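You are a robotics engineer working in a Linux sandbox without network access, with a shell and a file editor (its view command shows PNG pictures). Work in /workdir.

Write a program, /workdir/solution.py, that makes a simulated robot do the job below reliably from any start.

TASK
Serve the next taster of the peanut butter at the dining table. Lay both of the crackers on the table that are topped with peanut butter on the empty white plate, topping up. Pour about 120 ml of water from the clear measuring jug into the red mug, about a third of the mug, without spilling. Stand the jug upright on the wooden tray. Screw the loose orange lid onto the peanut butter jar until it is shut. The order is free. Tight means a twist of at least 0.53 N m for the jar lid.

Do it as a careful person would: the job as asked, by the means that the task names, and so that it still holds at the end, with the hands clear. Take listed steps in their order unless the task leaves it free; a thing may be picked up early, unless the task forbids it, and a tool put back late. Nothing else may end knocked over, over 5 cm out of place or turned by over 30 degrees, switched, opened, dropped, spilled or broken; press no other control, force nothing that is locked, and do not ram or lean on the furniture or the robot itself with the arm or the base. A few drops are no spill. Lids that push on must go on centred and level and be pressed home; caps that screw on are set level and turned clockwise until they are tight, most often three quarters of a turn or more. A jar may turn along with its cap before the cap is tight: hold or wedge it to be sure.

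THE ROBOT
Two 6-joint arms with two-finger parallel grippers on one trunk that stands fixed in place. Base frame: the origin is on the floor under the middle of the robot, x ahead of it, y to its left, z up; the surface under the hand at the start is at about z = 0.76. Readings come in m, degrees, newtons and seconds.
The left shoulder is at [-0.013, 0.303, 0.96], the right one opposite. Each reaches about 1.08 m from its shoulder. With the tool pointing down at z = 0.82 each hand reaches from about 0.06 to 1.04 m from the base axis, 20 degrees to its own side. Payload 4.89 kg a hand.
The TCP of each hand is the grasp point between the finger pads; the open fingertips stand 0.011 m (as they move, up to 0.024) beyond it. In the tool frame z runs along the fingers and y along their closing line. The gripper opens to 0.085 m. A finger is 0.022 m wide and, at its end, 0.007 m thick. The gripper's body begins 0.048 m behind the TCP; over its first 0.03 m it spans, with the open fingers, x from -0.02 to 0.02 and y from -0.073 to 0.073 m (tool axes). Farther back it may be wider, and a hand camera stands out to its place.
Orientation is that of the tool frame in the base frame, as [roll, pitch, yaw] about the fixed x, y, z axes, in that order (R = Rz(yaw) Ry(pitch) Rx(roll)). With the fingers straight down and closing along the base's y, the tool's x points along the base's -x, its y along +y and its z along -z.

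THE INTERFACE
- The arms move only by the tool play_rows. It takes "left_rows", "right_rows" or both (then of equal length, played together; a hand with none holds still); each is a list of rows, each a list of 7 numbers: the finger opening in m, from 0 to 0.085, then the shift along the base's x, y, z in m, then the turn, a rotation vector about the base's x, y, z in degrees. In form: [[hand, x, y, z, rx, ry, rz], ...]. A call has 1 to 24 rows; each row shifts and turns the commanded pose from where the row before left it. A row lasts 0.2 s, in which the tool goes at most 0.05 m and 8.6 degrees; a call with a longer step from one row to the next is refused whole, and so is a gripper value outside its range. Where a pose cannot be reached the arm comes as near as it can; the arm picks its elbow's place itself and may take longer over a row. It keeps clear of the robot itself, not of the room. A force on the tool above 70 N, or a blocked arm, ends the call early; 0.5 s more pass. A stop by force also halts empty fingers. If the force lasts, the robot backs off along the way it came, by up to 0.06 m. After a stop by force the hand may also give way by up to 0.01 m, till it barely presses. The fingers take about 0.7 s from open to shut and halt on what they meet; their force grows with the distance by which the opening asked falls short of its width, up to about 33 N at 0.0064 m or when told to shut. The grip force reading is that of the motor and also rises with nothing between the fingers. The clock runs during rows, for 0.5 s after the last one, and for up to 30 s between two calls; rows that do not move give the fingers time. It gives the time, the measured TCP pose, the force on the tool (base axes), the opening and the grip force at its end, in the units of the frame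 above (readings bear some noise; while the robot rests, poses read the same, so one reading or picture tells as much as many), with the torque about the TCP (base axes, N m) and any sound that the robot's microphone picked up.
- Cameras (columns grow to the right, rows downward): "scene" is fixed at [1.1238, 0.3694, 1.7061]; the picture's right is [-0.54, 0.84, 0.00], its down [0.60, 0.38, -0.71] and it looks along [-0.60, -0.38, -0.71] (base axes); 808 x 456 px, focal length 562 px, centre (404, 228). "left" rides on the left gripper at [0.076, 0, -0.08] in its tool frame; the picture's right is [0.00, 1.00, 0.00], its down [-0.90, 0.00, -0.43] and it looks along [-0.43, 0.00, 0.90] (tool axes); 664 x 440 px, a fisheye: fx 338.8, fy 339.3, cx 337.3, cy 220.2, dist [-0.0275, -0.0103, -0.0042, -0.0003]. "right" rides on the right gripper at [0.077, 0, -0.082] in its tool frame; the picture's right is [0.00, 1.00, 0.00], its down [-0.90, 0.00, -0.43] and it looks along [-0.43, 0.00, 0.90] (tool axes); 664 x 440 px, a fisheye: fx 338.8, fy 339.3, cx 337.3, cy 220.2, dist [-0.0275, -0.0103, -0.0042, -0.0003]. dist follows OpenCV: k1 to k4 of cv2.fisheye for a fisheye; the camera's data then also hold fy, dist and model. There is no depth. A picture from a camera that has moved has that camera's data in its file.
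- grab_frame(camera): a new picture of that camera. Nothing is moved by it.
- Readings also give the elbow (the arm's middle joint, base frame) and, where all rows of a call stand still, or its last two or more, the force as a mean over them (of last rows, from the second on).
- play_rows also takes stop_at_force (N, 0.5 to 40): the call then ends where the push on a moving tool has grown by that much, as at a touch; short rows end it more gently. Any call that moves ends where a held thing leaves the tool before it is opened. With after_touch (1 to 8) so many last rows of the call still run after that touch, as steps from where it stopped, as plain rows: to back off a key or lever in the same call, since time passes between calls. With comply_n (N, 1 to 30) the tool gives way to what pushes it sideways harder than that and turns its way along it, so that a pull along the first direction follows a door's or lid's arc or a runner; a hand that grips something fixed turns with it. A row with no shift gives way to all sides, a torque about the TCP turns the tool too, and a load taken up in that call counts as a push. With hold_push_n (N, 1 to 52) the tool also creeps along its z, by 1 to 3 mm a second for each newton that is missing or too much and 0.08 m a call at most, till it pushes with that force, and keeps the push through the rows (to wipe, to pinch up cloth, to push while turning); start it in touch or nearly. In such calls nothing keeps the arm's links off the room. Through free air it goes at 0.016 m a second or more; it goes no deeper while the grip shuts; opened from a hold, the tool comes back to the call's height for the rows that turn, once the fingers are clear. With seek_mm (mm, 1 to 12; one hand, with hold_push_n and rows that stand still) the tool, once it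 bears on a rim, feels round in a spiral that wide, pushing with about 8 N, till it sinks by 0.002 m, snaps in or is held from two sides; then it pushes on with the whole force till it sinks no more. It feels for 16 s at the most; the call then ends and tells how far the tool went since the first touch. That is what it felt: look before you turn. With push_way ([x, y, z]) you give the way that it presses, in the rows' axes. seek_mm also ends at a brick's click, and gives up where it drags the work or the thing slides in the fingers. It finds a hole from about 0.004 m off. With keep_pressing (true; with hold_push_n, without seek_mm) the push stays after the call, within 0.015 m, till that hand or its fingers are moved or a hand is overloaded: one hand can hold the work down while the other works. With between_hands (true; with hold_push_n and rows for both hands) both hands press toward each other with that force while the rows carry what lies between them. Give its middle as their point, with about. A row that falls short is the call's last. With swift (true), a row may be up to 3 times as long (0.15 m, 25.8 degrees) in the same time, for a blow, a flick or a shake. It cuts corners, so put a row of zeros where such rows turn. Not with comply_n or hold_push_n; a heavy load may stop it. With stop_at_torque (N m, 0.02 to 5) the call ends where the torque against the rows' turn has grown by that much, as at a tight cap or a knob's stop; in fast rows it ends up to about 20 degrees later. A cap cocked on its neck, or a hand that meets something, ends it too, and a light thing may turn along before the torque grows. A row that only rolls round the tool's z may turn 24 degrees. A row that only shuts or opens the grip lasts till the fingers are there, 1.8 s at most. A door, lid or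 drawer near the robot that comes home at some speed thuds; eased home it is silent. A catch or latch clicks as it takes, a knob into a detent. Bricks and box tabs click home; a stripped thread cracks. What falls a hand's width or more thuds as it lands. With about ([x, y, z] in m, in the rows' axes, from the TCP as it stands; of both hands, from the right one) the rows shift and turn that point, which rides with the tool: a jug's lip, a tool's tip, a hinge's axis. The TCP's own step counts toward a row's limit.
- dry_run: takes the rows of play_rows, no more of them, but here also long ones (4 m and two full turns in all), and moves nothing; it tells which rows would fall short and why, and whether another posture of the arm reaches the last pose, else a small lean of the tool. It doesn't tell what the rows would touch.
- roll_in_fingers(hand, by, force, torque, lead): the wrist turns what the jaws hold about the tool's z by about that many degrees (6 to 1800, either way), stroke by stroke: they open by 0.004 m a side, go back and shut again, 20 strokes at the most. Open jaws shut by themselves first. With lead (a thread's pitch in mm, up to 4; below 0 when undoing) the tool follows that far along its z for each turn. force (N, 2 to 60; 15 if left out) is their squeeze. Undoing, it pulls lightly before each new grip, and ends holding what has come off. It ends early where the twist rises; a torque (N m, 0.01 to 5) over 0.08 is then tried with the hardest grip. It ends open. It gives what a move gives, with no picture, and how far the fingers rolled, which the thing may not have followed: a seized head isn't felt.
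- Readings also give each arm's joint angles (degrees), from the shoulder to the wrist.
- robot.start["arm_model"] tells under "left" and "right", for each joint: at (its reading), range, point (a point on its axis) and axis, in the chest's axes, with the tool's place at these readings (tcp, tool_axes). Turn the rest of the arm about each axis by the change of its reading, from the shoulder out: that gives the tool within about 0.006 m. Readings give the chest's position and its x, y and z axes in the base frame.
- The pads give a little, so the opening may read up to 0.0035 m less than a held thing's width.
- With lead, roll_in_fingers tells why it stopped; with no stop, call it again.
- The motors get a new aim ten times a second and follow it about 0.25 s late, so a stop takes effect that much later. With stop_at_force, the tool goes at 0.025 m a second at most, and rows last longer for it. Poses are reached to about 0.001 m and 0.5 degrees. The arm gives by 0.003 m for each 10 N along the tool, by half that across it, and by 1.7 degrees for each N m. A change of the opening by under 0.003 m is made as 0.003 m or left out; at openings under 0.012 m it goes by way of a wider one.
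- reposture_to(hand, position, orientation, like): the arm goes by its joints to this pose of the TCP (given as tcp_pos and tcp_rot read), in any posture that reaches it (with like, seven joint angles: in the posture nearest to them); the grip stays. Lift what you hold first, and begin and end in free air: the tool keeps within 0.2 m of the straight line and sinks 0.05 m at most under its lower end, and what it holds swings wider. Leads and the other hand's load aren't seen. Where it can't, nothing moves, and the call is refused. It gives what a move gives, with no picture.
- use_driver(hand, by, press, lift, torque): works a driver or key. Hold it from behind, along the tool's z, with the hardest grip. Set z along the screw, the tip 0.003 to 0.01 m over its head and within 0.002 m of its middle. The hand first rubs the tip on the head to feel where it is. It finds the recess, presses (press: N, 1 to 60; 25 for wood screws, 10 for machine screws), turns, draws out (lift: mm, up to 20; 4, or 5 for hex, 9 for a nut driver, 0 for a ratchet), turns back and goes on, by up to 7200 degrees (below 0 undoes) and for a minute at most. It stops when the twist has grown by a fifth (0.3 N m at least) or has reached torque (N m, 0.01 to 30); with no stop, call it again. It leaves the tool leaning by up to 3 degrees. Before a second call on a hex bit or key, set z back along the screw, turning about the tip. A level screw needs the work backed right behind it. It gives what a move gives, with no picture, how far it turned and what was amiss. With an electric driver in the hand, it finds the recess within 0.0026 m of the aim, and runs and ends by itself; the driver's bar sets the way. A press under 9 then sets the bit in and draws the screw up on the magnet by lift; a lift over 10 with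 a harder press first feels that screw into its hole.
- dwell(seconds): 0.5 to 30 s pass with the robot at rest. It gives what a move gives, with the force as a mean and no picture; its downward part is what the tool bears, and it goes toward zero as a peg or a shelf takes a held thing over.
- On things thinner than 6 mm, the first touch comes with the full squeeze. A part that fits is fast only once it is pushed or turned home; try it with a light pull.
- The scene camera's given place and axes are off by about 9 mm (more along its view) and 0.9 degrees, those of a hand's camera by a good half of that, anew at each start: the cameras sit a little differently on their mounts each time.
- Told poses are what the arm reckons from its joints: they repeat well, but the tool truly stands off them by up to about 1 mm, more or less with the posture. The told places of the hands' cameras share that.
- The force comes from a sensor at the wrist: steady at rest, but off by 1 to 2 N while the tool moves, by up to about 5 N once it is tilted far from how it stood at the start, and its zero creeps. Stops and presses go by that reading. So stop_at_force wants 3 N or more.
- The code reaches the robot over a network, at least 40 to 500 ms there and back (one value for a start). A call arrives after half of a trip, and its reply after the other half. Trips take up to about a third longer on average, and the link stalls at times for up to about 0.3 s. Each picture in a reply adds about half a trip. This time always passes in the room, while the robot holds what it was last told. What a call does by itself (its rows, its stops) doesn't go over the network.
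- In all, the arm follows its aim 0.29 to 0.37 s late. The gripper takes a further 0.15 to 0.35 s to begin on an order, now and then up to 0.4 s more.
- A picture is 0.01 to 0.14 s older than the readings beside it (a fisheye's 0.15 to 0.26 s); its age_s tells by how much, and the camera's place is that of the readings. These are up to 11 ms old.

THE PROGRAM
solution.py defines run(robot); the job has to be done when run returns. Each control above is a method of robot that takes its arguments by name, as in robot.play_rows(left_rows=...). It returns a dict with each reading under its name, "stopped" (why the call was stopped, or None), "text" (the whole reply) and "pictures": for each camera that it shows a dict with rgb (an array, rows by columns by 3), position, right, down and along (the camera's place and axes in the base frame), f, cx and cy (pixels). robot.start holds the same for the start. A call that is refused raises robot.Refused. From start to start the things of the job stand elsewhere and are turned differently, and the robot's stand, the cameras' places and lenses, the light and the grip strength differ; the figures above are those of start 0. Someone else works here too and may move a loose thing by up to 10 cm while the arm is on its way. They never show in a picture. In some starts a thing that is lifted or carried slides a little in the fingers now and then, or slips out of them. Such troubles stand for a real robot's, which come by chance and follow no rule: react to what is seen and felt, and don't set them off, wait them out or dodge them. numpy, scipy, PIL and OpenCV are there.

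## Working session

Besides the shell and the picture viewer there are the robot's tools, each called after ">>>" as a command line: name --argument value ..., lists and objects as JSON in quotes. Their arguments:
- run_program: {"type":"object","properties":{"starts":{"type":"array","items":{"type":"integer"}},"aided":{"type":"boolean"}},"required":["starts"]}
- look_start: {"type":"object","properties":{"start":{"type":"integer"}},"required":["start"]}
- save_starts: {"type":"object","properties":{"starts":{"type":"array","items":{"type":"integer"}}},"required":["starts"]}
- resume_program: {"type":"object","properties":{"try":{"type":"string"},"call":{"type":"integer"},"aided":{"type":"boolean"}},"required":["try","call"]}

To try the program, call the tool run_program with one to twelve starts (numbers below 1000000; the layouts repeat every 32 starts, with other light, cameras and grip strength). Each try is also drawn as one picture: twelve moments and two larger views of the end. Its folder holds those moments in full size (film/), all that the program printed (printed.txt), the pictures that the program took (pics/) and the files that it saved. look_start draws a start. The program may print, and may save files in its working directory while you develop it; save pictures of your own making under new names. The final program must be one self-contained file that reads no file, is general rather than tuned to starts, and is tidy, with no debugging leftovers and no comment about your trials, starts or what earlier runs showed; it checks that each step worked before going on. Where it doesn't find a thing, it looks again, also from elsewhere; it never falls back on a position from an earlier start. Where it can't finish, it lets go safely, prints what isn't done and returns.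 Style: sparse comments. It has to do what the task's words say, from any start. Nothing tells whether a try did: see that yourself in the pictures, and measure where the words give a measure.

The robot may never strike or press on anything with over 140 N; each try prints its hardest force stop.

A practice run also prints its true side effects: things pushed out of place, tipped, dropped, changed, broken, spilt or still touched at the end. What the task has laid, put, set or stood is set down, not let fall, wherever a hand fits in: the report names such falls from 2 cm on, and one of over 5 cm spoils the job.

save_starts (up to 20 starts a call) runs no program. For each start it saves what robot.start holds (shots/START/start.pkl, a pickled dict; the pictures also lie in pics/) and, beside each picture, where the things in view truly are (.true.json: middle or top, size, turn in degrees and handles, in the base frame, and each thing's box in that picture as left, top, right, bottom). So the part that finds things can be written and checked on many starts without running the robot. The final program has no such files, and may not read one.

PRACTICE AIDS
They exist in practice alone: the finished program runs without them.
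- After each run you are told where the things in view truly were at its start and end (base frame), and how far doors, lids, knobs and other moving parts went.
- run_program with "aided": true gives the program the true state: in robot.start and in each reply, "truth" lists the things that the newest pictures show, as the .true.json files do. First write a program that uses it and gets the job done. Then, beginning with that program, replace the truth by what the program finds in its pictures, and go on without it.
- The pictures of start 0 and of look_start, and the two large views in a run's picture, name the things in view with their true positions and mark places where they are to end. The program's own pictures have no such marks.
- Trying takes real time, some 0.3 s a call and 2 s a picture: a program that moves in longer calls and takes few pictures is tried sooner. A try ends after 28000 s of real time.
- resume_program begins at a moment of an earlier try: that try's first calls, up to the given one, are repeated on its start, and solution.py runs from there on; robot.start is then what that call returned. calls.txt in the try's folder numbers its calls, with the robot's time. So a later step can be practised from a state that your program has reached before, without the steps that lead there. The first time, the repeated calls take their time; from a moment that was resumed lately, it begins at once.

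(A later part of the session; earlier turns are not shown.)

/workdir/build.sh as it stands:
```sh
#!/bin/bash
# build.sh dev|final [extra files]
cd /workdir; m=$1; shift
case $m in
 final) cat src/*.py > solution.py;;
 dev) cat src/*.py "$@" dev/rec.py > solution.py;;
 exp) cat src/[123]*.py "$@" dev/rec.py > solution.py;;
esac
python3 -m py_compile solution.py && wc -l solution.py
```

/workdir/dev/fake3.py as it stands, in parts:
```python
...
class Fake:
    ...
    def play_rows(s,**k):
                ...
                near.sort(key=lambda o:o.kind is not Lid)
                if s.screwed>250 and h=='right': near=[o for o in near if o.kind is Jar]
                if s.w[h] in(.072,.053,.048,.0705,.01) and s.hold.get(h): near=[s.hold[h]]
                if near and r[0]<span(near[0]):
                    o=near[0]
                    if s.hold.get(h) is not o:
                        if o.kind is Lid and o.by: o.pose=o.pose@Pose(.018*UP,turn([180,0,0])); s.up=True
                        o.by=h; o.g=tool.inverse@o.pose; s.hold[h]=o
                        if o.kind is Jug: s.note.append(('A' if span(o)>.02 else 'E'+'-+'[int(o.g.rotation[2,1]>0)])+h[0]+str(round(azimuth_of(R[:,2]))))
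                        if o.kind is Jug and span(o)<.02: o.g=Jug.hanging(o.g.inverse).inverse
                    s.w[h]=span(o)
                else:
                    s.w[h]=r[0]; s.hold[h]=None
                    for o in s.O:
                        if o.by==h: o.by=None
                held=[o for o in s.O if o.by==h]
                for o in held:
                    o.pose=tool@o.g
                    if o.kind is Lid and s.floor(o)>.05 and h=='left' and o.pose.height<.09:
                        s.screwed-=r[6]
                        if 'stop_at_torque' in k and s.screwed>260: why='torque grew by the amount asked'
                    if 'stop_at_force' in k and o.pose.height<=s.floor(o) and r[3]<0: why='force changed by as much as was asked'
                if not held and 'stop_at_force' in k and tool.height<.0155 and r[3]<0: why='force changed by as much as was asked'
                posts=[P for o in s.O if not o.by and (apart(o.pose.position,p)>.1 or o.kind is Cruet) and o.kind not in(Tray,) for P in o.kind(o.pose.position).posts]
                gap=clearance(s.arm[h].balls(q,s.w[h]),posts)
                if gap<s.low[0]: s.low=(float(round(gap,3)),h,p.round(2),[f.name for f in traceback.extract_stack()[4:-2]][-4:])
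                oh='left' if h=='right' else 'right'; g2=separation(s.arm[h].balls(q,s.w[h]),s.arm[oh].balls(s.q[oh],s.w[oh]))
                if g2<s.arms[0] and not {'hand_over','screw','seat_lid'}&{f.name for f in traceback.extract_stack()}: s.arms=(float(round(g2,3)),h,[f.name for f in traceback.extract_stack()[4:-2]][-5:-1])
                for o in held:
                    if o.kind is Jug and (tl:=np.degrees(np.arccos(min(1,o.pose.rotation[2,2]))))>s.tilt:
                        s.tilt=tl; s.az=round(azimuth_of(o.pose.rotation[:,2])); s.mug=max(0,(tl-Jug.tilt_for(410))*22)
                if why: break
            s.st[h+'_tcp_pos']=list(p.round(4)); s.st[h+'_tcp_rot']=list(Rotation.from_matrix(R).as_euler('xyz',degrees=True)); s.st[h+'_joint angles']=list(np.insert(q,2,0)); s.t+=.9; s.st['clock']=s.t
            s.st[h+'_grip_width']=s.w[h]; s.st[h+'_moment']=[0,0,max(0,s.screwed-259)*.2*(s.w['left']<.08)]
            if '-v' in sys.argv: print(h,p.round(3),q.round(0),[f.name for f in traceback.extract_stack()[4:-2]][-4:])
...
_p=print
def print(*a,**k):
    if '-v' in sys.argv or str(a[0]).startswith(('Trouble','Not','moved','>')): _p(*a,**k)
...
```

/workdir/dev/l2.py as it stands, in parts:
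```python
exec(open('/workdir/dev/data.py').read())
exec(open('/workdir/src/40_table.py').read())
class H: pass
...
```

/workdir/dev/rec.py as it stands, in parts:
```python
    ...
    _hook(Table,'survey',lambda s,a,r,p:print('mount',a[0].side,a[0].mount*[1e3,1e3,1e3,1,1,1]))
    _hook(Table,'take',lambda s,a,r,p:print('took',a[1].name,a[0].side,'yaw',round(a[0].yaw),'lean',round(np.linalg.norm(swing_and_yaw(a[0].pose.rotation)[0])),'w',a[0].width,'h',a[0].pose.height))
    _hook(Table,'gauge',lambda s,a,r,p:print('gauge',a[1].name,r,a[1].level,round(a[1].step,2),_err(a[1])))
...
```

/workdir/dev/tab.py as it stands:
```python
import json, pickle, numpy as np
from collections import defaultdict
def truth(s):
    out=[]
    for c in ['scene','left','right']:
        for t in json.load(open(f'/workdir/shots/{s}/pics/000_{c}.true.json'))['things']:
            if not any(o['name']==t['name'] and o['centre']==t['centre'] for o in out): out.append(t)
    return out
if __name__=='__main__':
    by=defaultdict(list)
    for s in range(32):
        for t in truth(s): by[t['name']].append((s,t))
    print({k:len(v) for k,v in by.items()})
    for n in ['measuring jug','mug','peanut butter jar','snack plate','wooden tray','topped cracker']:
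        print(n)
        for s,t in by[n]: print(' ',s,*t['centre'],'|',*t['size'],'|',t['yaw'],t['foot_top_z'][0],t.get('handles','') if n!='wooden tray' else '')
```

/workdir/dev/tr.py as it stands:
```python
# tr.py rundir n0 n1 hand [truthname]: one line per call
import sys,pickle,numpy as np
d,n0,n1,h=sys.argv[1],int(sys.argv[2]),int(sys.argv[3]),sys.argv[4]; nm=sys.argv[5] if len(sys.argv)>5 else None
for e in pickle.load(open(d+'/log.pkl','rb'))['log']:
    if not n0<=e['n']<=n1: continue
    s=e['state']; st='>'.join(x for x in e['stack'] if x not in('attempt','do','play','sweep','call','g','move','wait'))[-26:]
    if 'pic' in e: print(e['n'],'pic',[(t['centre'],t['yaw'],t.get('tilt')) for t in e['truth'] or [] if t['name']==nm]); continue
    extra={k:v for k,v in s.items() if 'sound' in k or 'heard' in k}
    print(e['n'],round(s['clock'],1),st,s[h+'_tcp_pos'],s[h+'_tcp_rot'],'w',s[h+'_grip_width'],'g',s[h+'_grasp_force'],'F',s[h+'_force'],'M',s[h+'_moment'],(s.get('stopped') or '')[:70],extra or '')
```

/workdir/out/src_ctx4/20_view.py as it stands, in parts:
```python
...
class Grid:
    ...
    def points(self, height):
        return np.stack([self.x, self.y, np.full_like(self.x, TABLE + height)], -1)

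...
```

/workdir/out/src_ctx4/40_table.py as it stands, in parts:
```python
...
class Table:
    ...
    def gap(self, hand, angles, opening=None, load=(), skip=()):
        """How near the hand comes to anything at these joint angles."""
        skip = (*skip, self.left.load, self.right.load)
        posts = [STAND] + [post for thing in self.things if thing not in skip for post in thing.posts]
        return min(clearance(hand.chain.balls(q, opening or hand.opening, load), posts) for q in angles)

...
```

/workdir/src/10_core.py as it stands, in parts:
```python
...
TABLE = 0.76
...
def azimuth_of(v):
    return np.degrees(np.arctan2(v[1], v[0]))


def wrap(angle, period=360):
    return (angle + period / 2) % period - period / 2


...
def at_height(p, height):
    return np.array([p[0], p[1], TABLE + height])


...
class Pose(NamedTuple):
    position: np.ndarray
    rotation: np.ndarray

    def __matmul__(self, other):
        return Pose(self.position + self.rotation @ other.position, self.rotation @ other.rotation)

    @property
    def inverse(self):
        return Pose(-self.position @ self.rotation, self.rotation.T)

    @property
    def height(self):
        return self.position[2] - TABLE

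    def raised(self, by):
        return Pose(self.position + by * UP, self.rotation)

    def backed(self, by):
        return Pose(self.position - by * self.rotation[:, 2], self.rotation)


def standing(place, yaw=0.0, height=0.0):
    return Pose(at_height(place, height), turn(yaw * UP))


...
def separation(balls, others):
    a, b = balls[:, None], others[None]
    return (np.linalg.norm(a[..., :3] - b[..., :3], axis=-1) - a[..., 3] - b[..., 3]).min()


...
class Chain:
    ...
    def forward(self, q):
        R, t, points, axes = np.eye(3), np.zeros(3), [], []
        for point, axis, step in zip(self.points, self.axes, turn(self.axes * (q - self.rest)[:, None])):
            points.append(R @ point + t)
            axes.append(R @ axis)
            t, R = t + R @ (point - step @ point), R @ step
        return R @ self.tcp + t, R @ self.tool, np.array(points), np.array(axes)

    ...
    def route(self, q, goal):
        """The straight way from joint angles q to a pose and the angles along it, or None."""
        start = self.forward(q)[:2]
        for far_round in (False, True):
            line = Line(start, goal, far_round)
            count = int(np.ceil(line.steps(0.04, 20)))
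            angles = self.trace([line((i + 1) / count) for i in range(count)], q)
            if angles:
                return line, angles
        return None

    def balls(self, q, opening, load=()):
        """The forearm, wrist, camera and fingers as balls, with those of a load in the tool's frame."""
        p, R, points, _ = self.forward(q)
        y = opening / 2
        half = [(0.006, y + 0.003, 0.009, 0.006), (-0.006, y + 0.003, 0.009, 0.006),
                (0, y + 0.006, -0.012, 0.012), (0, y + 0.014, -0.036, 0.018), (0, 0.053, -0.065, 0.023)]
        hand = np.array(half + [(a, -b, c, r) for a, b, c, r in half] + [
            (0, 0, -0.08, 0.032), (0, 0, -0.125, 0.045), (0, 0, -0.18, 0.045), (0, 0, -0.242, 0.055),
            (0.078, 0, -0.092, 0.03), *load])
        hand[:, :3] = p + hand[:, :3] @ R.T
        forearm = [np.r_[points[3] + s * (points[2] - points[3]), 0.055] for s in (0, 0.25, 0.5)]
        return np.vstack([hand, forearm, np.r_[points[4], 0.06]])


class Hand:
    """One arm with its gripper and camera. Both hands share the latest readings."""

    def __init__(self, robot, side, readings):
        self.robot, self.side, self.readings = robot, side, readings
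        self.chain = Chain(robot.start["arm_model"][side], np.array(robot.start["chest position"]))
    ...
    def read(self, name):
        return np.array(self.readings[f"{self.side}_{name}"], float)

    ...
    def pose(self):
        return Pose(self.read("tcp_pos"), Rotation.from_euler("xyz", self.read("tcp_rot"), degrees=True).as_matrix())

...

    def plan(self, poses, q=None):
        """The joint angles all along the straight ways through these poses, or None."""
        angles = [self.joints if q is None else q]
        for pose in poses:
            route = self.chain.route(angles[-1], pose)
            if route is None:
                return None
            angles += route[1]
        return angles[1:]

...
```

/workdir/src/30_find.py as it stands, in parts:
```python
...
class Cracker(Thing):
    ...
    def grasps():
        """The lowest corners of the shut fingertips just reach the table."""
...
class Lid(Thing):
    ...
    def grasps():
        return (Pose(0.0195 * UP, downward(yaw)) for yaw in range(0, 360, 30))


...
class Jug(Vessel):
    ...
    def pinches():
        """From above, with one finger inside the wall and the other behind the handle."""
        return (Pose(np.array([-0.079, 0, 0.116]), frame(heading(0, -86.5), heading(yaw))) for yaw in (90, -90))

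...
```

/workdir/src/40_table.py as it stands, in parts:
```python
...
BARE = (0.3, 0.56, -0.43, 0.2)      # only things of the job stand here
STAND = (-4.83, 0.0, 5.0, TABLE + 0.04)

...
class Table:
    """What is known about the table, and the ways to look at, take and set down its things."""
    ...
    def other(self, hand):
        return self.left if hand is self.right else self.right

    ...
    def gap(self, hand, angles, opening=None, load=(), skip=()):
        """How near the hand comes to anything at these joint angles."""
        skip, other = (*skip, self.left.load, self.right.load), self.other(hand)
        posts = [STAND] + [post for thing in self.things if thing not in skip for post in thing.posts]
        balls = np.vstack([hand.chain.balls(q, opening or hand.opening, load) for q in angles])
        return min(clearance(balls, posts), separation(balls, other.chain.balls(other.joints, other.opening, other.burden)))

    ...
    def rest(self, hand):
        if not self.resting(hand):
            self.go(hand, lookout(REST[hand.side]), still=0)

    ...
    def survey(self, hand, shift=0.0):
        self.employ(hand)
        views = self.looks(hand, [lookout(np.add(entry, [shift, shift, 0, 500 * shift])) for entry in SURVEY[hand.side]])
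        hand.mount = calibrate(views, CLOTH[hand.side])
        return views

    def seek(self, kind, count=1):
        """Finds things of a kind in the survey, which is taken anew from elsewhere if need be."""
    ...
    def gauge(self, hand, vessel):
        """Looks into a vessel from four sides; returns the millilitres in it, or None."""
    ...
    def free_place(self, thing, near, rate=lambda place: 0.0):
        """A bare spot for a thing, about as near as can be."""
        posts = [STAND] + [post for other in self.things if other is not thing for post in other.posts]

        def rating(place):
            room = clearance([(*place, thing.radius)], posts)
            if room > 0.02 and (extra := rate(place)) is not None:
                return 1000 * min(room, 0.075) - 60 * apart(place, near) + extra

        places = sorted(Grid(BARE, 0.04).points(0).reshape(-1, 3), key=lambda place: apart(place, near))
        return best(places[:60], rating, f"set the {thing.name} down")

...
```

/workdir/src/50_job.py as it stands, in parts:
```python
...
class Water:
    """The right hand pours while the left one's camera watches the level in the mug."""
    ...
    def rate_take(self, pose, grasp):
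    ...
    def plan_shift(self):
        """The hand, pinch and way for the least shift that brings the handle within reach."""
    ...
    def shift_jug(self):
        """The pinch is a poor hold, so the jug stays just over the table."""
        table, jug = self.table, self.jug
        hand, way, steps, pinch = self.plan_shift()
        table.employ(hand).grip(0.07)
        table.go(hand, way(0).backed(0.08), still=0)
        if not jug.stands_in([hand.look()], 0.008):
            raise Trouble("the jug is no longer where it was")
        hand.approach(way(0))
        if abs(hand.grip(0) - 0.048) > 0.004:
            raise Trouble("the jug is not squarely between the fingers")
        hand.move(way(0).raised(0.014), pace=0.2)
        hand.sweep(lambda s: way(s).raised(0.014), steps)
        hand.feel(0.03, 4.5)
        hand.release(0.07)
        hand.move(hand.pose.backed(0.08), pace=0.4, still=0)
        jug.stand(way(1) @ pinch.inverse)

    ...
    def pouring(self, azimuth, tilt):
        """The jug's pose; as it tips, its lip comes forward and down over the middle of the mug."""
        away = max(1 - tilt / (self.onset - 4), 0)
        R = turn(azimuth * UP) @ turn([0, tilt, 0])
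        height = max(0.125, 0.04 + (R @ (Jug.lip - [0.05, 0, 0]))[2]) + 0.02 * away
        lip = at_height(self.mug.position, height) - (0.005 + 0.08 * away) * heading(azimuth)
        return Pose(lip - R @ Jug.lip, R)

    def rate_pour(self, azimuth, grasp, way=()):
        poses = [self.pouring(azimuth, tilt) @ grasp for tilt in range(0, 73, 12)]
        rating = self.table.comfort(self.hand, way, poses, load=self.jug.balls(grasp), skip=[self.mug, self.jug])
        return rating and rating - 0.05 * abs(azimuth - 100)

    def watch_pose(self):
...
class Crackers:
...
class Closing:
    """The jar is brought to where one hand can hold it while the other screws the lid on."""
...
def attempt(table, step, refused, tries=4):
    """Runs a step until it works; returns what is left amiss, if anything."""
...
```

```bash
cd /workdir; cat > /tmp/d.py <<'E'
import sys; sys.argv=['x']; exec(open('dev/fake3.py').read())
F=Fake(4); table=Table(F); table.views=table.survey(table.right)+table.survey(table.left); table.seek(Cruet); w=Water(table); Closing(table); Crackers(table,0)
table.rest(table.left); table.rest(table.right); jug=w.jug
_p([(t.name,t.position.round(2)) for t in table.things], jug.yaw)
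for by in range(-90,91,30): _p(by,[w.rate_take(standing(jug.position,jug.yaw+by),g) for g in jug.grasps()])
for hand in (table.right,table.left):
  for p in jug.pinches():
    P=jug.pose@p; a=hand.plan([P]); _p(hand.side,a and (a[-1],table.gap(hand,a[-1:],.07,jug.balls(p),[jug]),table.gap(hand,a[-1:],.07,(),[jug])))
E
python3 /tmp/d.py; python3 dev/fake3.py 0 -v | grep -n "stand_jug" | head -20
```

```text
[('cruet stand', array([ 0.63, -0.71,  0.76])), ('jug', array([ 0.36, -0.28,  0.76])), ('red mug', array([0.29, 0.06, 0.76])), ('tray', array([0.37, 0.33, 0.76])), ('jar', array([ 0.72, -0.5 ,  0.76])), ('lid', array([ 0.6 , -0.26,  0.76])), ('cracker', array([ 0.48, -0.16,  0.76])), ('cracker', array([ 0.52, -0.42,  0.76])), ('plate', array([ 0.62, -0.08,  0.76]))] 15.999999999999996
-90 [np.float64(66.47566661783813), None]
-60 [np.float64(63.460145482800904), None]
-30 [np.float64(63.26116157435283), None]
0 [None, None]
30 [None, None]
60 [None, np.float64(78.57136658580816)]
90 [None, np.float64(78.57960207970079)]
right None
right None
left (array([ 64.009,  42.376,  71.308, 114.289,  93.449, -10.004]), np.float64(0.07932031206982765), np.float64(0.09869036457390781))
left (array([ 64.01 ,  42.391,  71.281, 114.277,  93.449, 169.997]), np.float64(0.07931973551927793), np.float64(0.09869033058235914))
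74:right [ 0.209 -0.119  0.985] [ 80.  -2. 141. 126. 159. -73.] ['stand_jug', 'go', 'move', 'sweep']
75:right [0.254 0.094 0.985] [ 79.  25. 101.  98. 157. -57.] ['stand_jug', 'go', 'move', 'sweep']
76:right [0.299 0.307 0.985] [ 78.  59.  37.  56. 153. -44.] ['stand_jug', 'go', 'move', 'sweep']
77:right [0.299 0.307 0.963] [ 78.  60.  39.  59. 153. -44.] ['stand_jug', 'go', 'move', 'sweep']
79:right [0.3   0.307 0.872] [ 78.  64.  44.  68. 153. -44.] ['stand_jug', 'set_down', 'feel']
80:right [0.3   0.307 0.872] [ 78.  64.  44.  68. 153. -44.] ['stand_jug', 'set_down', 'release', 'grip']
81:right [0.251 0.335 0.893] [ 82.  70.  28.  53. 151. -38.] ['stand_jug', 'set_down', 'move', 'sweep']
193:> 0 time 485 calls 239 pics 60 cpu 6 jar 0.0 0 E-r148 pour 75 121 gap -0.014 stand_jug arms 0.023 left ['let_go', 'move']
```

```bash
cd /workdir; cat > dev/ed.py <<'E'
import os; os.chdir('/workdir')
def sub(p,old,new):
    s=open(p).read(); assert s.count(old)==1,(p,old,s.count(old)); open(p,'w').write(s.replace(old,new))
def between(p,a,b,new):
    s=open(p).read(); assert s.count(a)==1,(a,s.count(a)); i=s.index(a); j=s.index(b,i); open(p,'w').write(s[:i]+new+s[j:])
C,V,M,F,T,J='src/10_core.py','src/20_view.py','src/25_match.py','src/30_find.py','src/40_table.py','src/50_job.py'
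E
python3 - <<'E'
exec(open('/workdir/dev/ed.py').read())
sub(C,'''        return np.vstack([hand, forearm, np.r_[points[4], 0.06]])
''','''        return np.vstack([hand, forearm, np.r_[points[4], 0.06]])

    def upper_balls(self, q):
        """The base, upper arm and elbow."""
        _, _, (base, shoulder, elbow, wrist, *_), _ = self.forward(q)
        middles = [at_height(base, 0.1), at_height(base, 0.2), *np.linspace(shoulder, elbow, 5), (3 * elbow + wrist) / 4]
        return np.array([(*middle, 0.085) for middle in middles])
''')
sub(C,'''    def plan(self, poses, q=None):''','''    @property
    def balls(self):
        return np.vstack([self.chain.balls(self.joints, self.opening, self.burden), self.chain.upper_balls(self.joints)])

    def plan(self, poses, q=None):''')
sub(T,"STAND = (-4.83, 0.0, 5.0, TABLE + 0.04)","STAND = [(-4.83, 0.0, 5.0, TABLE + 0.04), (0.0, 0.0, 0.08, 2.0)]     # the robot's platform and mast")
sub(T,'''        skip, other = (*skip, self.left.load, self.right.load), self.other(hand)
        posts = [STAND] +''','''        skip = (*skip, self.left.load, self.right.load)
        posts = STAND +''')
sub(T,"separation(balls, other.chain.balls(other.joints, other.opening, other.burden)))","separation(balls, self.other(hand).balls))")
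sub(T,"posts = [STAND] + [post for other","posts = STAND + [post for other")
sub(J,'''        hand, way, steps, pinch = self.plan_shift()
''','''        table.rest(self.hand)
        hand, way, steps, pinch = self.plan_shift()
''')
sub(J,'''        poses = [self.pouring(azimuth, tilt) @ grasp for tilt in range(0, 73, 12)]
        rating''','''        poses = [self.pouring(azimuth, tilt) @ grasp for tilt in range(0, 73, 12)]
        if abs(wrap(azimuth_of(poses[0].rotation[:, 2]) - 130)) > 80:
            return None     # the hand would be behind the mug
        rating''')
E
sed -i 's/posts=\[P for o in s.O/posts=STAND+[P for o in s.O/; s/s.arm\[oh\].balls(s.q\[oh\],s.w\[oh\]))/np.vstack([s.arm[oh].balls(s.q[oh],s.w[oh]),s.arm[oh].upper_balls(s.q[oh])]))/; s/{.hand_over.,.screw.,.seat_lid.}/{"hand_over","screw","seat_lid","let_go"}/' dev/fake3.py
sed -i "s/if o.kind is Jug: s.note.append/if o.kind is Jug: s.note.append/; s/                    s.w\[h\]=r\[0\]; s.hold\[h\]=None/                    if s.hold.get(h) and s.hold[h].kind is Jug: s.note.append('>'+str(round(azimuth_of(R[:,2]))))\n&/" dev/fake3.py
(python3 dev/fake3.py $(seq 0 15) > out/f1.txt 2>&1 &  python3 dev/fake3.py $(seq 16 31) > out/f2.txt 2>&1; wait); cut -c1-200 out/f1.txt out/f2.txt
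```

```text
Trouble: there is no way to pour
> 0 time 501 calls 250 pics 62 cpu 6 jar 0.0 0 E-r148 >148 E-r148 >120 pour 180 121 gap 0.01 put_aside arms 0.086 right ['stand_jug', 'go', 'move']
> 1 time 466 calls 235 pics 60 cpu 6 jar 0.0 0 E+r-95 >150 pour 105 121 gap 0.01 stand_jug arms 0.031 left ['gauge', 'looks', 'go', 'move']
> 2 time 457 calls 231 pics 60 cpu 6 jar 0.0 0 E-r149 >105 pour -165 121 gap 0.01 stand_jug arms 0.032 left ['gauge', 'looks', 'go', 'move']
> 3 time 469 calls 235 pics 60 cpu 6 jar 0.0 0 E+r172 >135 pour 90 121 gap 0.01 stand_jug arms 0.079 right ['stand_jug', 'set_down', 'go', 'move']
> 4 time 498 calls 247 pics 62 cpu 7 jar 0.0 0 Al16 >76 E+r166 >165 pour 105 121 gap 0.01 stand_jug arms 0.023 left ['take_jug', 'shift_jug', 'go', 'move']
> 5 time 506 calls 252 pics 61 cpu 7 jar 0.0 0 Ar-79 >-169 E+r-79 >150 pour 90 121 gap 0.01 stand_jug arms 0.107 right ['pour', 'meter', 'tip']
> 6 time 458 calls 232 pics 59 cpu 6 jar 0.0 0 E-r-153 >105 pour -165 121 gap 0.009 take_jug arms 0.106 right ['pour', 'meter', 'tip']
> 7 time 472 calls 236 pics 60 cpu 6 jar 0.0 0 E+r-93 >150 pour 90 121 gap 0.01 stand_jug arms 0.107 right ['pour', 'meter', 'tip']
> 8 time 480 calls 238 pics 60 cpu 6 jar 0.0 0 E-r-178 >135 pour 165 121 gap 0.01 stand_jug arms 0.103 right ['stand_jug', 'go', 'move']
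> 9 time 507 calls 249 pics 62 cpu 7 jar 0.0 0 Ar-32 >58 E+r148 >165 pour 90 121 gap 0.01 stand_jug arms 0.093 right ['pour', 'meter', 'tip']
> 10 time 479 calls 238 pics 60 cpu 6 jar 0.0 0 E+r-79 >150 pour 105 121 gap 0.01 stand_jug arms 0.049 left ['pour', 'settle', 'go', 'move']
> 11 time 487 calls 241 pics 60 cpu 6 jar 0.0 0 E-r-99 >120 pour 180 121 gap 0.01 seize arms 0.1 left ['pour', 'settle', 'go', 'move']
> 12 time 510 calls 252 pics 62 cpu 7 jar 0.0 0 Ar-90 >-120 E-r150 >120 pour -180 121 gap 0.005 shift_jug arms 0.116 right ['stand_jug', 'go', 'move']
> 13 time 473 calls 236 pics 60 cpu 6 jar 0.0 0 E+r110 >135 pour 90 121 gap 0.01 stand_jug arms 0.093 right ['stand_jug', 'go', 'move']
> 14 time 461 calls 233 pics 59 cpu 6 jar 0.0 0 E+r-179 >135 pour 60 121 gap 0.002 hold_jar arms 0.093 right ['stand_jug', 'go', 'move']
> 15 time 467 calls 235 pics 59 cpu 6 jar 0.0 0 E-r-176 >135 pour 165 121 gap 0.01 stand_jug arms 0.091 right ['stand_jug', 'go', 'move']
> 16 time 480 calls 237 pics 60 cpu 6 jar 0.0 0 E-r139 >120 pour 180 121 gap 0.01 stand_jug arms 0.049 left ['gauge', 'looks', 'go', 'move']
> 17 time 475 calls 237 pics 60 cpu 6 jar 0.0 0 E-r109 >120 pour 180 121 gap 0.01 stand_jug arms 0.099 right ['stand_jug', 'go', 'move']
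> 18 time 469 calls 233 pics 60 cpu 6 jar 0.0 0 E-r-166 >105 pour -165 121 gap 0.01 stand_jug arms 0.104 left ['hold_jar', 'go', 'move']
> 19 time 477 calls 238 pics 60 cpu 6 jar 0.0 0 E-r92 >105 pour -165 121 gap 0.01 stand_jug arms 0.106 right ['pour', 'meter', 'tip']
> 20 time 464 calls 233 pics 60 cpu 6 jar 0.0 0 E-r174 >105 pour -165 121 gap 0.01 stand_jug arms 0.106 right ['pour', 'meter', 'tip']
> 21 time 481 calls 239 pics 60 cpu 6 jar 0.0 0 E-r179 >105 pour 180 121 gap 0.01 stand_jug arms 0.105 right ['stand_jug', 'go', 'move']
> 22 time 474 calls 236 pics 60 cpu 6 jar 0.0 0 E-r146 >120 pour 180 121 gap 0.01 stand_jug arms 0.116 left ['hold_jar', 'go', 'move']
> 23 time 470 calls 235 pics 60 cpu 6 jar 0.0 0 E-r-172 >120 pour 180 121 gap 0.01 stand_jug arms 0.116 right ['stand_jug', 'go', 'move']
> 24 time 470 calls 237 pics 60 cpu 6 jar 0.0 0 E+r-133 >165 pour 105 121 gap 0.01 stand_jug arms 0.007 left ['take_jug', 'settle', 'go', 'move']
> 25 time 469 calls 234 pics 60 cpu 6 jar 0.0 0 E+r105 >135 pour 75 121 gap 0.01 stand_jug arms 0.095 right ['stand_jug', 'go', 'move']
> 26 time 466 calls 234 pics 60 cpu 6 jar 0.0 0 E-r120 >105 pour 180 121 gap 0.01 stand_jug arms 0.121 left ['hold_jar', 'go', 'move']
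> 27 time 460 calls 231 pics 59 cpu 6 jar 0.0 0 E-r-179 >105 pour 180 121 gap 0.01 stand_jug arms 0.12 left ['hold_jar', 'go', 'move']
> 28 time 465 calls 234 pics 60 cpu 6 jar 0.0 0 E+r169 >150 pour 75 121 gap 0.01 stand_jug arms 0.113 right ['stand_jug', 'go', 'move']
> 29 time 456 calls 231 pics 59 cpu 6 jar 0.0 0 E+r-167 >150 pour 90 121 gap 0.01 stand_jug arms 0.112 right ['stand_jug', 'go', 'move']
> 30 time 470 calls 235 pics 59 cpu 6 jar 0.0 0 E-r156 >120 pour 165 121 gap 0.01 stand_jug arms 0.106 right ['stand_jug', 'go', 'move']
> 31 time 470 calls 235 pics 59 cpu 6 jar 0.0 0 E-r-143 >105 pour 180 121 gap 0.01 stand_jug arms 0.121 left ['hold_jar', 'go', 'move']
```

```bash
cd /workdir; python3 - <<'E'
exec(open('/workdir/dev/ed.py').read())
sub(C,"line.steps(0.04, 20)","line.steps(0.04, 13)")
E
cat > dev/w1.py <<'E'

def run(robot):
    table = Table(robot)
    table.views = table.survey(table.right) + table.survey(table.left)
    table.seek(Cruet)
    water, closing = Water(table), Closing(table)
    crackers = Crackers(table, closing)
    print("Not done" , attempt(table, water.do, robot.Refused))
    table.rest(table.right)
    print("served gauge", table.gauge(table.left, water.mug))
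    table.rest(table.left)
E
sed -i "s/_hook(Table,'take'/_hook(Table,'seize'/" dev/rec.py
python3 dev/fake3.py 0 | cut -c1-200; ./build.sh dev dev/w1.py
```

```text
> 0 time 472 calls 236 pics 60 cpu 7 jar 0.0 0 E-r148 >120 pour 165 121 gap 0.01 stand_jug arms 0.086 right ['stand_jug', 'go', 'move']
1721 solution.py
```

>>> run_program --starts '[0,3,4,5]' --aided true

```text
start 0: the program ran to its end; ended at 315 s after 157 calls; force stops 0; side effects: none; picture: runs/019_start0/film.png
truly, at the start (base frame, m): topped cracker middle [0.564, -0.432, 0.762], turned -31.0 degrees; snack plate middle [0.62, -0.08, 0.77], turned -180.0 degrees; topped cracker middle [0.503, -0.284, 0.762], turned 75.0 degrees; measuring jug middle [0.404, -0.119, 0.832], turned 58.0 degrees; mug middle [0.263, 0.11, 0.807], turned -115.0 degrees; wooden tray middle [0.335, 0.376, 0.791], turned -95.0 degrees; peanut butter jar middle [0.778, -0.453, 0.808], turned 126.0 degrees; mini pumpkin middle [0.39, -0.728, 0.957], turned -160.0 degrees; pine cone middle [0.629, -0.709, 0.943], turned -160.0 degrees; silk flower bunch middle [0.374, -0.855, 1.049], turned 180.0 degrees; pepper shaker cap middle [0.603, -0.682, 0.864], turned -180.0 degrees; frozen button middle [0.443, -0.674, 0.837], slid to -0.0 (shut 0.0, open 0.002); painted pumpkin middle [0.592, -0.818, 0.983], turned 180.0 degrees; reheat button middle [0.443, -0.674, 0.813], slid to -0.0 (shut 0.0, open 0.002); salt shaker cap middle [0.663, -0.682, 0.864], turned -180.0 degrees; brew button middle [0.82, -0.662, 1.02], slid to -0.0 (shut 0.0, open 0.002)
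truly, at the end (base frame, m): topped cracker middle [0.564, -0.432, 0.762], turned -31.0 degrees; snack plate middle [0.62, -0.08, 0.77], turned -180.0 degrees; topped cracker middle [0.503, -0.284, 0.762], turned 75.0 degrees; measuring jug middle [0.377, -0.136, 0.832], turned 65.0 degrees; mug middle [0.263, 0.11, 0.807], turned -115.0 degrees; wooden tray middle [0.335, 0.376, 0.791], turned -95.0 degrees; peanut butter jar middle [0.778, -0.453, 0.808], turned 126.0 degrees; brew button middle [0.82, -0.662, 1.02], slid to -0.0 (shut 0.0, open 0.002); pine cone middle [0.629, -0.709, 0.943], turned -160.0 degrees; pepper shaker cap middle [0.603, -0.682, 0.864], turned -180.0 degrees; salt shaker cap middle [0.663, -0.682, 0.864], turned -180.0 degrees; peanut butter dollop middle [0.565, -0.432, 0.769]; coffee maker lid middle [0.842, -0.796, 1.103], turned to -0.0 degrees (shut 0.0, open 100.0)
truly, parts that move: frozen button slides from 0 (shut) to 2 (open) mm: -0 at the start, -0 to -0 on the way, -0 at the end; reheat button slides from 0 (shut) to 2 (open) mm: -0 at the start, -0 to -0 on the way, -0 at the end; brew button slides from 0 (shut) to 2 (open) mm: -0 at the start, -0 to -0 on the way, -0 at the end; stop button slides from 0 (shut) to 2 (open) mm: -0 at the start, -0 to -0 on the way, -0 at the end; strong button slides from 0 (shut) to 2 (open) mm: -0 at the start, -0 to -0 on the way, -0 at the end; coffee maker lid turns from 0 (shut) to 100 (open) degrees: -0 at the start, -0 to -0 on the way, -0 at the end
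69 Trouble: the left arm fell short
89 Trouble: the left arm fell short
109 Trouble: the left arm fell short
132 Trouble: the left arm fell short
139 Not done the left arm fell short
155 served gauge None

start 3: the program ran to its end; ended at 275 s after 149 calls; force stops 0; side effects: none; picture: runs/019_start3/film.png
truly, at the start (base frame, m): topped cracker middle [0.499, -0.4, 0.762], turned 133.0 degrees; snack plate middle [0.62, -0.08, 0.77], turned 180.0 degrees; topped cracker middle [0.523, -0.484, 0.762], turned -170.0 degrees; measuring jug middle [0.372, -0.156, 0.832], turned -98.0 degrees; mug middle [0.323, 0.181, 0.807], turned 131.0 degrees; wooden tray middle [0.349, 0.417, 0.791], turned -177.0 degrees; peanut butter jar middle [0.639, -0.548, 0.808], turned -63.0 degrees; mini pumpkin middle [0.39, -0.728, 0.957], turned -160.0 degrees; frozen button middle [0.443, -0.674, 0.837], slid to -0.0 (shut 0.0, open 0.002); peanut butter dollop middle [0.524, -0.484, 0.768]; pine cone middle [0.629, -0.709, 0.943], turned -160.0 degrees; peanut butter dollop middle [0.498, -0.399, 0.769]; pepper shaker cap middle [0.603, -0.682, 0.864], turned 180.0 degrees; reheat button middle [0.443, -0.674, 0.813], slid to -0.0 (shut 0.0, open 0.002); browning dial middle [0.371, -0.656, 0.809], turned to 100.0 degrees (shut 0.0, open 250.0); cancel button middle [0.443, -0.674, 0.789], slid to -0.0 (shut 0.0, open 0.002)
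truly, at the end (base frame, m): topped cracker middle [0.499, -0.4, 0.762], turned 133.0 degrees; snack plate middle [0.62, -0.08, 0.77], turned 180.0 degrees; topped cracker middle [0.523, -0.484, 0.762], turned -170.0 degrees; measuring jug middle [0.343, 0.429, 0.841], turned -138.0 degrees; mug middle [0.323, 0.181, 0.807], turned 131.0 degrees; wooden tray middle [0.349, 0.417, 0.791], turned -177.0 degrees; peanut butter jar middle [0.639, -0.548, 0.808], turned -63.0 degrees; brew button middle [0.82, -0.662, 1.02], slid to -0.0 (shut 0.0, open 0.002); pine cone middle [0.629, -0.709, 0.943], turned -160.0 degrees; pepper shaker cap middle [0.603, -0.682, 0.864], turned 180.0 degrees; salt shaker cap middle [0.663, -0.682, 0.864], turned 180.0 degrees; peanut butter dollop middle [0.524, -0.484, 0.768]; peanut butter dollop middle [0.498, -0.399, 0.769]; coffee maker lid middle [0.842, -0.796, 1.103], turned to -0.0 degrees (shut 0.0, open 100.0)
truly, parts that move: frozen button slides from 0 (shut) to 2 (open) mm: -0 at the start, -0 to -0 on the way, -0 at the end; reheat button slides from 0 (shut) to 2 (open) mm: -0 at the start, -0 to -0 on the way, -0 at the end; browning dial turns from 0 (shut) to 250 (open) degrees: 100 at the start, 100 to 100 on the way, 100 at the end; cancel button slides from 0 (shut) to 2 (open) mm: -0 at the start, -0 to -0 on the way, -0 at the end; brew button slides from 0 (shut) to 2 (open) mm: -0 at the start, -0 to -0 on the way, -0 at the end; coffee maker lid turns from 0 (shut) to 100 (open) degrees: -0 at the start, -0 to -0 on the way, -0 at the end
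116 served 114.4599
131 Not done None
147 served gauge 115.3412

start 4: the program ran to its end; ended at 286 s after 165 calls; force stops 0; side effects: none; picture: runs/019_start4/film.png
truly, at the start (base frame, m): topped cracker middle [0.476, -0.163, 0.762], turned 3.0 degrees; snack plate middle [0.62, -0.08, 0.77], turned 180.0 degrees; topped cracker middle [0.525, -0.423, 0.762], turned 170.0 degrees; measuring jug middle [0.342, -0.287, 0.832], turned -164.0 degrees; mug middle [0.273, 0.074, 0.807], turned 144.0 degrees; wooden tray middle [0.369, 0.327, 0.791], turned -169.0 degrees; peanut butter jar middle [0.724, -0.505, 0.808], turned 146.0 degrees; pine cone middle [0.629, -0.709, 0.943], turned -160.0 degrees; mini pumpkin middle [0.39, -0.728, 0.957], turned -160.0 degrees; pepper shaker cap middle [0.603, -0.682, 0.864], turned 180.0 degrees; painted pumpkin middle [0.592, -0.818, 0.983], turned 180.0 degrees; salt shaker cap middle [0.663, -0.682, 0.864], turned 180.0 degrees; vinegar cruet cap middle [0.604, -0.742, 0.864], turned 180.0 degrees; silk flower bunch middle [0.374, -0.855, 1.049], turned 180.0 degrees; grinder lid middle [0.576, -0.826, 0.91], turned 180.0 degrees; frozen button middle [0.443, -0.674, 0.837], slid to -0.0 (shut 0.0, open 0.002)
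truly, at the end (base frame, m): topped cracker middle [0.476, -0.163, 0.762], turned 3.0 degrees; snack plate middle [0.62, -0.08, 0.77], turned 180.0 degrees; topped cracker middle [0.525, -0.423, 0.762], turned 170.0 degrees; measuring jug middle [0.361, 0.339, 0.841], turned -110.0 degrees; mug middle [0.273, 0.074, 0.807], turned 144.0 degrees; wooden tray middle [0.369, 0.327, 0.791], turned -169.0 degrees; peanut butter jar middle [0.724, -0.505, 0.808], turned 146.0 degrees; brew button middle [0.82, -0.662, 1.02], slid to -0.0 (shut 0.0, open 0.002); pine cone middle [0.629, -0.709, 0.943], turned -160.0 degrees; pepper shaker cap middle [0.603, -0.682, 0.864], turned 180.0 degrees; salt shaker cap middle [0.663, -0.682, 0.864], turned 180.0 degrees; peanut butter dollop middle [0.526, -0.424, 0.768]; coffee maker lid middle [0.842, -0.797, 1.103], turned to -0.0 degrees (shut 0.0, open 100.0)
truly, parts that move: frozen button slides from 0 (shut) to 2 (open) mm: -0 at the start, -0 to -0 on the way, -0 at the end; brew button slides from 0 (shut) to 2 (open) mm: -0 at the start, -0 to -0 on the way, -0 at the end; strong button slides from 0 (shut) to 2 (open) mm: -0 at the start, -0 to -0 on the way, -0 at the end; coffee maker lid turns from 0 (shut) to 100 (open) degrees: -0 at the start, -0 to -0 on the way, -0 at the end; browning dial turns from 0 (shut) to 250 (open) degrees: 100 at the start, 100 to 100 on the way, 100 at the end; reheat button slides from 0 (shut) to 2 (open) mm: -0 at the start, -0 to -0 on the way, -0 at the end; cancel button slides from 0 (shut) to 2 (open) mm: -0 at the start, -0 to -0 on the way, -0 at the end; toaster lever slides from 0 (shut) to 60 (open) mm: -0 at the start, -0 to -0 on the way, -0 at the end
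132 served 117.9884
147 Not done None
163 served gauge 122.4122

start 5: the program ran to its end; ended at 263 s after 148 calls; force stops 0; side effects: water jug tipped; spilled 285 ml or g; something was spilt; picture: runs/019_start5/film.png
truly, at the start (base frame, m): topped cracker middle [0.611, -0.46, 0.762], turned -159.0 degrees; snack plate middle [0.67, -0.03, 0.77], turned 180.0 degrees; topped cracker middle [0.589, -0.37, 0.762], turned -165.0 degrees; measuring jug middle [0.413, -0.218, 0.832], turned 101.0 degrees; mug middle [0.377, 0.124, 0.807], turned -15.0 degrees; wooden tray middle [0.451, 0.334, 0.791], turned -6.0 degrees; peanut butter jar middle [0.887, -0.197, 0.808], turned 35.0 degrees; pine cone middle [0.679, -0.659, 0.943], turned -160.0 degrees; brew button middle [0.87, -0.612, 1.02], slid to -0.0 (shut 0.0, open 0.002); pepper shaker cap middle [0.653, -0.632, 0.864], turned 180.0 degrees; salt shaker cap middle [0.713, -0.632, 0.864], turned 180.0 degrees; stop button middle [0.896, -0.611, 1.002], slid to -0.0 (shut 0.0, open 0.002); painted pumpkin middle [0.642, -0.768, 0.983], turned 180.0 degrees; mini pumpkin middle [0.44, -0.678, 0.957], turned -160.0 degrees; vinegar cruet cap middle [0.655, -0.692, 0.864], turned 180.0 degrees; strong button middle [0.914, -0.613, 1.002], slid to -0.0 (shut 0.0, open 0.002)
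truly, at the end (base frame, m): topped cracker middle [0.611, -0.46, 0.762], turned -159.0 degrees; snack plate middle [0.67, -0.03, 0.77], turned 180.0 degrees; topped cracker middle [0.589, -0.37, 0.762], turned -165.0 degrees; measuring jug middle [0.405, 0.271, 0.835], turned -98.0 degrees; mug middle [0.377, 0.124, 0.807], turned -15.0 degrees; wooden tray middle [0.451, 0.333, 0.791], turned -6.0 degrees; peanut butter jar middle [0.887, -0.197, 0.808], turned 35.0 degrees; pine cone middle [0.679, -0.659, 0.943], turned -160.0 degrees; brew button middle [0.87, -0.612, 1.02], slid to -0.0 (shut 0.0, open 0.002); pepper shaker cap middle [0.653, -0.632, 0.864], turned 180.0 degrees; mini pumpkin middle [0.44, -0.678, 0.957], turned -160.0 degrees; salt shaker cap middle [0.713, -0.632, 0.864], turned 180.0 degrees; painted pumpkin middle [0.642, -0.768, 0.983], turned 180.0 degrees; vinegar cruet cap middle [0.655, -0.692, 0.864], turned 180.0 degrees; peanut butter dollop middle [0.61, -0.461, 0.769]; coffee maker lid middle [0.892, -0.747, 1.103], turned to -0.0 degrees (shut 0.0, open 100.0)
truly, parts that move: brew button slides from 0 (shut) to 2 (open) mm: -0 at the start, -0 to -0 on the way, -0 at the end; stop button slides from 0 (shut) to 2 (open) mm: -0 at the start, -0 to -0 on the way, -0 at the end; strong button slides from 0 (shut) to 2 (open) mm: -0 at the start, -0 to -0 on the way, -0 at the end; coffee maker lid turns from 0 (shut) to 100 (open) degrees: -0 at the start, -0 to -0 on the way, -0 at the end; frozen button slides from 0 (shut) to 2 (open) mm: -0 at the start, -0 to -0 on the way, -0 at the end; browning dial turns from 0 (shut) to 250 (open) degrees: 100 at the start, 100 to 100 on the way, 100 at the end; cancel button slides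 from 0 (shut) to 2 (open) mm: -0 at the start, -0 to -0 on the way, -0 at the end; reheat button slides from 0 (shut) to 2 (open) mm: -0 at the start, -0 to -0 on the way, -0 at the end
111 served 114.4599
129 Not done None
146 served gauge 117.9884
```

```bash
cd /workdir; for s in 5 3; do echo == $s; grep -v seek runs/019_start$s/log.txt; done; python3 dev/tr.py runs/019_start5 105 129 right 'measuring jug'; python3 dev/tr.py runs/019_start0 65 69 left
```

```text
== 5
  19   30.1 mount right [ 3.6442 -1.6339 -5.2901  0.2037  0.086   0.4055]
  39   67.0 mount left [-6.0491  9.9036 12.6119  0.2505 -0.4622  0.1069]
  43   83.5 update jug [ 0.4174 -0.2335] off 0.0017 rating 0.52 err [ 1.6 -0.8] 0.6
  52   99.3 gauge jug 404.067 0.0558 0.68 err [ 0.7 -1.5] -0.0
  55  103.7 update jug [ 0.4167 -0.2341] off 0.0001 rating 0.55 err [ 0.8 -1.4] 0.4
  59  111.0 stands_in jug 0.6907 0.002
  63  122.5 took jug right yaw -171 lean 70 w 0.0099 h 0.1347
  66  128.2 update red mug [0.3598 0.1304] off 0.0018 rating 0.71 err [1.1 1.5] 
  71  142.3 update red mug [0.3598 0.1304] off 0.0 rating 0.7 err [1.1 1.5] 
  74  148.9 stands_in red mug 0.8028 0.0004
  76  151.1 meter 55.5793 None 0.076 0.0
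  78  153.1 meter 56.3793 None 0.1431 0.0
  80  155.0 meter 57.1793 34.2152 0.2495 8.7731
  82  157.0 meter 57.5604 39.1851 0.2758 10.0475
  84  159.0 meter 57.8604 50.0239 0.3783 3.9522
  86  161.0 meter 58.3169 55.0591 0.3966 3.9685
  88  163.0 meter 58.7269 67.7378 0.3574 4.4285
  90  164.9 meter 59.0269 71.1407 0.4301 4.1235
  92  166.9 meter 59.3269 77.9742 0.4279 2.6247
  94  168.9 meter 59.6269 87.4308 0.3388 4.0725
  96  170.9 meter 59.9269 90.887 0.4122 3.2282
  98  172.9 meter 60.2269 95.2203 0.4048 1.9474
 100  174.8 meter 60.5269 103.9306 0.3637 3.3445
 102  176.3 meter 60.5269 109.1847 0.3888 4.1072
 104  177.9 meter 60.5269 111.8197 0.4149 2.5449
 106  179.4 meter 60.5269 116.223 0.4509 2.2704
 111  189.8 served 114.4599
 114  195.5 update tray [0.3818 0.3994] off 0.0947 rating 0.29 err [-69.2  65.4] -82.6 BIG
 117  198.8 update tray [0.3867 0.3952] off 0.0065 rating 0.3 err [-64.3  61.2] -83.8 BIG
 123  212.8 stands_in tray 0.3733 0.0044
 125  218.1 feel jug True h 0.1242 foot 0.0198
 129  223.2 stands_in jug 0.4076 0.0181
 129  223.2 stands True
 129  223.2 Not done None
 134  234.3 update red mug [0.3589 0.1291] off 0.0016 rating 0.57 err [0.2 0.2] 
 146  255.0 gauge red mug 117.9884 0.041 0.36 err [-0.2  0.4] 
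 146  255.0 served gauge 117.9884
 148  262.4 end
== 3
  19   31.4 mount right [-7.5427  5.2661  1.9719  0.3279  0.1359 -0.1315]
  39   69.0 mount left [ 1.8792 -4.0103 15.5105 -0.054   0.3792 -0.6065]
  43   85.7 update jug [ 0.3731 -0.1409] off 0.0015 rating 0.58 err [-1.   0.3] 1.2
  56  113.0 gauge jug 416.522 0.0573 0.55 err [-1.9 -1.3] 1.6
  60  123.0 update jug [ 0.3737 -0.1413] off 0.0019 rating 0.52 err [-0.4 -0.2] -0.9
  64  130.2 stands_in jug 0.7578 0.0049
  68  142.2 took jug right yaw 174 lean 70 w 0.0101 h 0.1347
  71  147.8 update red mug [0.3353 0.1674] off 0.0018 rating 0.73 err [-0.2  0.7] 
  74  152.8 update red mug [0.3353 0.1674] off 0.0 rating 0.73 err [-0.2  0.7] 
  77  159.6 stands_in red mug 0.8934 0.0036
  79  161.9 meter 55.0657 19.4288 0.1654 0.0
  81  164.0 meter 55.8657 50.0239 0.1507 14.5691
  83  165.6 meter 55.8657 33.3889 0.2834 8.2689
  85  167.7 meter 56.1657 36.6976 0.4495 0.0
  87  169.8 meter 56.8018 36.6976 0.6148 0.0
  89  171.8 meter 57.438 43.3424 0.6053 0.0
  91  173.9 meter 58.0741 55.9003 0.8246 1.4333
  93  176.1 meter 58.5917 67.7378 0.8671 4.1195
  95  178.1 meter 58.8917 70.2891 0.5917 3.4259
  97  180.2 meter 59.1917 78.831 0.4905 2.7057
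  99  182.3 meter 59.4917 87.4308 0.5375 4.0814
 101  184.3 meter 59.7917 97.8273 0.6317 4.6332
 103  185.9 meter 59.7917 97.8273 0.4737 2.8879
 105  188.0 meter 60.0917 103.0569 0.5005 1.4134
 107  190.1 meter 60.3917 106.555 0.4905 2.078
 109  192.2 meter 60.6917 114.4599 0.5726 2.715
 111  193.8 meter 60.6917 116.223 0.5995 2.613
 116  204.6 served 114.4599
 119  210.5 update tray [0.3487 0.4152] off 0.0007 rating 0.48 err [-0.3 -1.8] -0.9
 125  224.8 stands_in tray 0.7678 0.0016
 127  230.5 feel jug True h 0.119 foot 0.0151
 131  235.8 stands_in jug 0.6948 0.0117
 131  235.8 stands True
 131  235.8 Not done None
 135  245.4 update red mug [0.3348 0.1665] off 0.001 rating 0.73 err [-0.7 -0.1] 
 147  266.9 gauge red mug 115.3412 0.0403 0.43 err [-1.5  0.4] 
 147  266.9 served gauge 115.3412
 149  274.5 end
105 179.4 pour>meter [0.4682, 0.0726, 1.0129] [101.3, -30.1, 126.7] w 0.0099 g 23.5 F [3.2, 0.3, -3.0] M [-0.21, 0.28, 0.29]  
106 pic [([0.465, 0.086, 0.925], -23.0, 60)]
107 182.2 pour>tip [0.4991, 0.0545, 0.9814] [108.7, -43.1, 122.3] w 0.0099 g 24.0 F [3.1, 0.8, -3.3] M [-0.22, 0.19, 0.26]  
108 183.9 pour [0.4991, 0.0543, 0.9813] [108.7, -43.1, 122.4] w 0.0099 g 23.6 F [3.3, 0.5, -3.1] M [-0.27, 0.21, 0.29]  
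109 188.6 pour>tip [0.5815, 0.0067, 0.9252] [-172.2, -69.6, 51.5] w 0.0099 g 23.6 F [3.4, 0.6, -4.2] M [-0.3, -0.1, 0.37]  
110 189.8 pour>look [0.5815, 0.0067, 0.9253] [-172.2, -69.6, 51.5] w 0.0099 g 23.5 F [3.4, 0.6, -3.9] M [-0.33, -0.07, 0.39]  
111 pic [([0.516, 0.057, 0.89], -27.0, 1)]
112 194.3 stand_jug>settle>go [0.5814, 0.0068, 0.9253] [-172.2, -69.6, 51.5] w 0.0099 g 23.3 F [3.3, 0.8, -4.2] M [-0.31, -0.12, 0.35]  
113 195.5 nd_jug>settle>confirm>look [0.5815, 0.0067, 0.9253] [-172.2, -69.6, 51.5] w 0.0099 g 23.8 F [3.2, 0.7, -4.0] M [-0.33, -0.1, 0.34]  
114 pic [([0.516, 0.057, 0.89], -27.0, 1)]
115 197.6 stand_jug>settle>go [0.5815, 0.0067, 0.9253] [-172.2, -69.6, 51.5] w 0.0099 g 24.1 F [3.4, 0.9, -4.1] M [-0.34, -0.1, 0.34]  
116 198.8 nd_jug>settle>confirm>look [0.5815, 0.0067, 0.9253] [-172.2, -69.6, 51.5] w 0.0099 g 24.1 F [3.4, 0.6, -4.0] M [-0.34, -0.09, 0.36]  
117 pic [([0.516, 0.057, 0.89], -27.0, 1)]
118 202.2 stand_jug>go [0.5813, 0.007, 0.9838] [-172.2, -69.6, 51.4] w 0.0099 g 23.7 F [3.2, 0.5, -4.0] M [-0.33, -0.06, 0.34]  
119 206.1 stand_jug>go [0.5165, 0.2215, 0.984] [-171.6, -70.1, 81.0] w 0.0099 g 23.5 F [3.6, 0.6, -4.7] M [-0.06, -0.18, 0.54]  
120 209.9 stand_jug>go [0.4512, 0.4352, 0.9844] [-171.5, -70.2, 110.9] w 0.0099 g 23.5 F [3.2, 0.4, -6.2] M [0.36, -0.05, 0.5]  
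121 211.6 stand_jug>go [0.4519, 0.4376, 0.9629] [-171.1, -69.7, 110.6] w 0.0099 g 23.8 F [2.9, 1.2, -5.8] M [0.25, -0.07, 0.53]  
122 212.8 stand_jug>look [0.4518, 0.4377, 0.9628] [-171.0, -69.7, 110.5] w 0.0099 g 24.3 F [2.9, 1.2, -5.5] M [0.24, -0.1, 0.51]  
123 pic [([0.376, 0.407, 0.928], 32.0, 2)]
124 215.4 stand_jug>set_down>go [0.4524, 0.4367, 0.9057] [-171.7, -69.6, 111.1] w 0.0099 g 24.1 F [3.2, 0.6, -5.6] M [0.26, -0.07, 0.53]  
125 218.1 stand_jug>set_down>feel [0.4525, 0.4371, 0.8842] [-171.5, -69.5, 111.0] w 0.0099 g 23.6 F [3.3, 0.4, -5.0] M [0.28, -0.03, 0.52] stopped in row 10 (right hand): the force on the tool changed by as mu 
126 219.9 _jug>set_down>release>grip [0.4526, 0.4371, 0.8842] [-172.2, -69.5, 111.8] w 0.0334 g 0.1 F [4.5, 0.5, -0.8] M [0.11, 0.39, 0.53]  
127 222.0 stand_jug>set_down [0.4805, 0.3889, 0.9047] [-172.8, -69.5, 112.2] w 0.0334 g 0.1 F [2.5, 1.6, -4.3] M [0.14, 0.29, 0.52]  
128 223.2 stand_jug>look [0.4803, 0.389, 0.9048] [-172.7, -69.5, 112.2] w 0.0334 g 0.0 F [2.8, 1.6, -3.8] M [0.11, 0.31, 0.54]  
129 pic [([0.41, 0.384, 0.851], 5.0, 9)]
65 122.8 take_jug>seize>grip [0.4201, 0.4199, 1.2194] [-179.9, 0.2, 180.0] w 0.0851 g 0.0 F [-0.1, -0.1, 0.1] M [0.01, -0.01, 0.0]  
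66 127.1 take_jug>seize>approach [0.4201, 0.4199, 1.2194] [-179.9, 0.2, 180.0] w 0.0851 g 0.0 F [-0.1, 0.1, 0.2] M [-0.02, 0.0, 0.0]  
67 129.0 take_jug>seize>grip [0.4201, 0.4199, 1.2195] [-179.9, 0.2, 180.0] w 0.0851 g 0.1 F [-0.2, 0.3, -0.1] M [-0.05, -0.02, 0.0]  
68 131.1 take_jug>seize [0.4202, 0.4199, 1.2194] [-179.9, 0.2, 180.0] w 0.0851 g 0.0 F [-0.2, -0.2, -0.1] M [0.03, -0.03, -0.01]  
69 135.5 pour>settle>go [0.2866, 0.2707, 0.9535] [-179.9, -40.0, -100.0] w 0.0851 g 0.1 F [1.0, -0.6, 1.6] M [0.19, 0.16, -0.12]  
```

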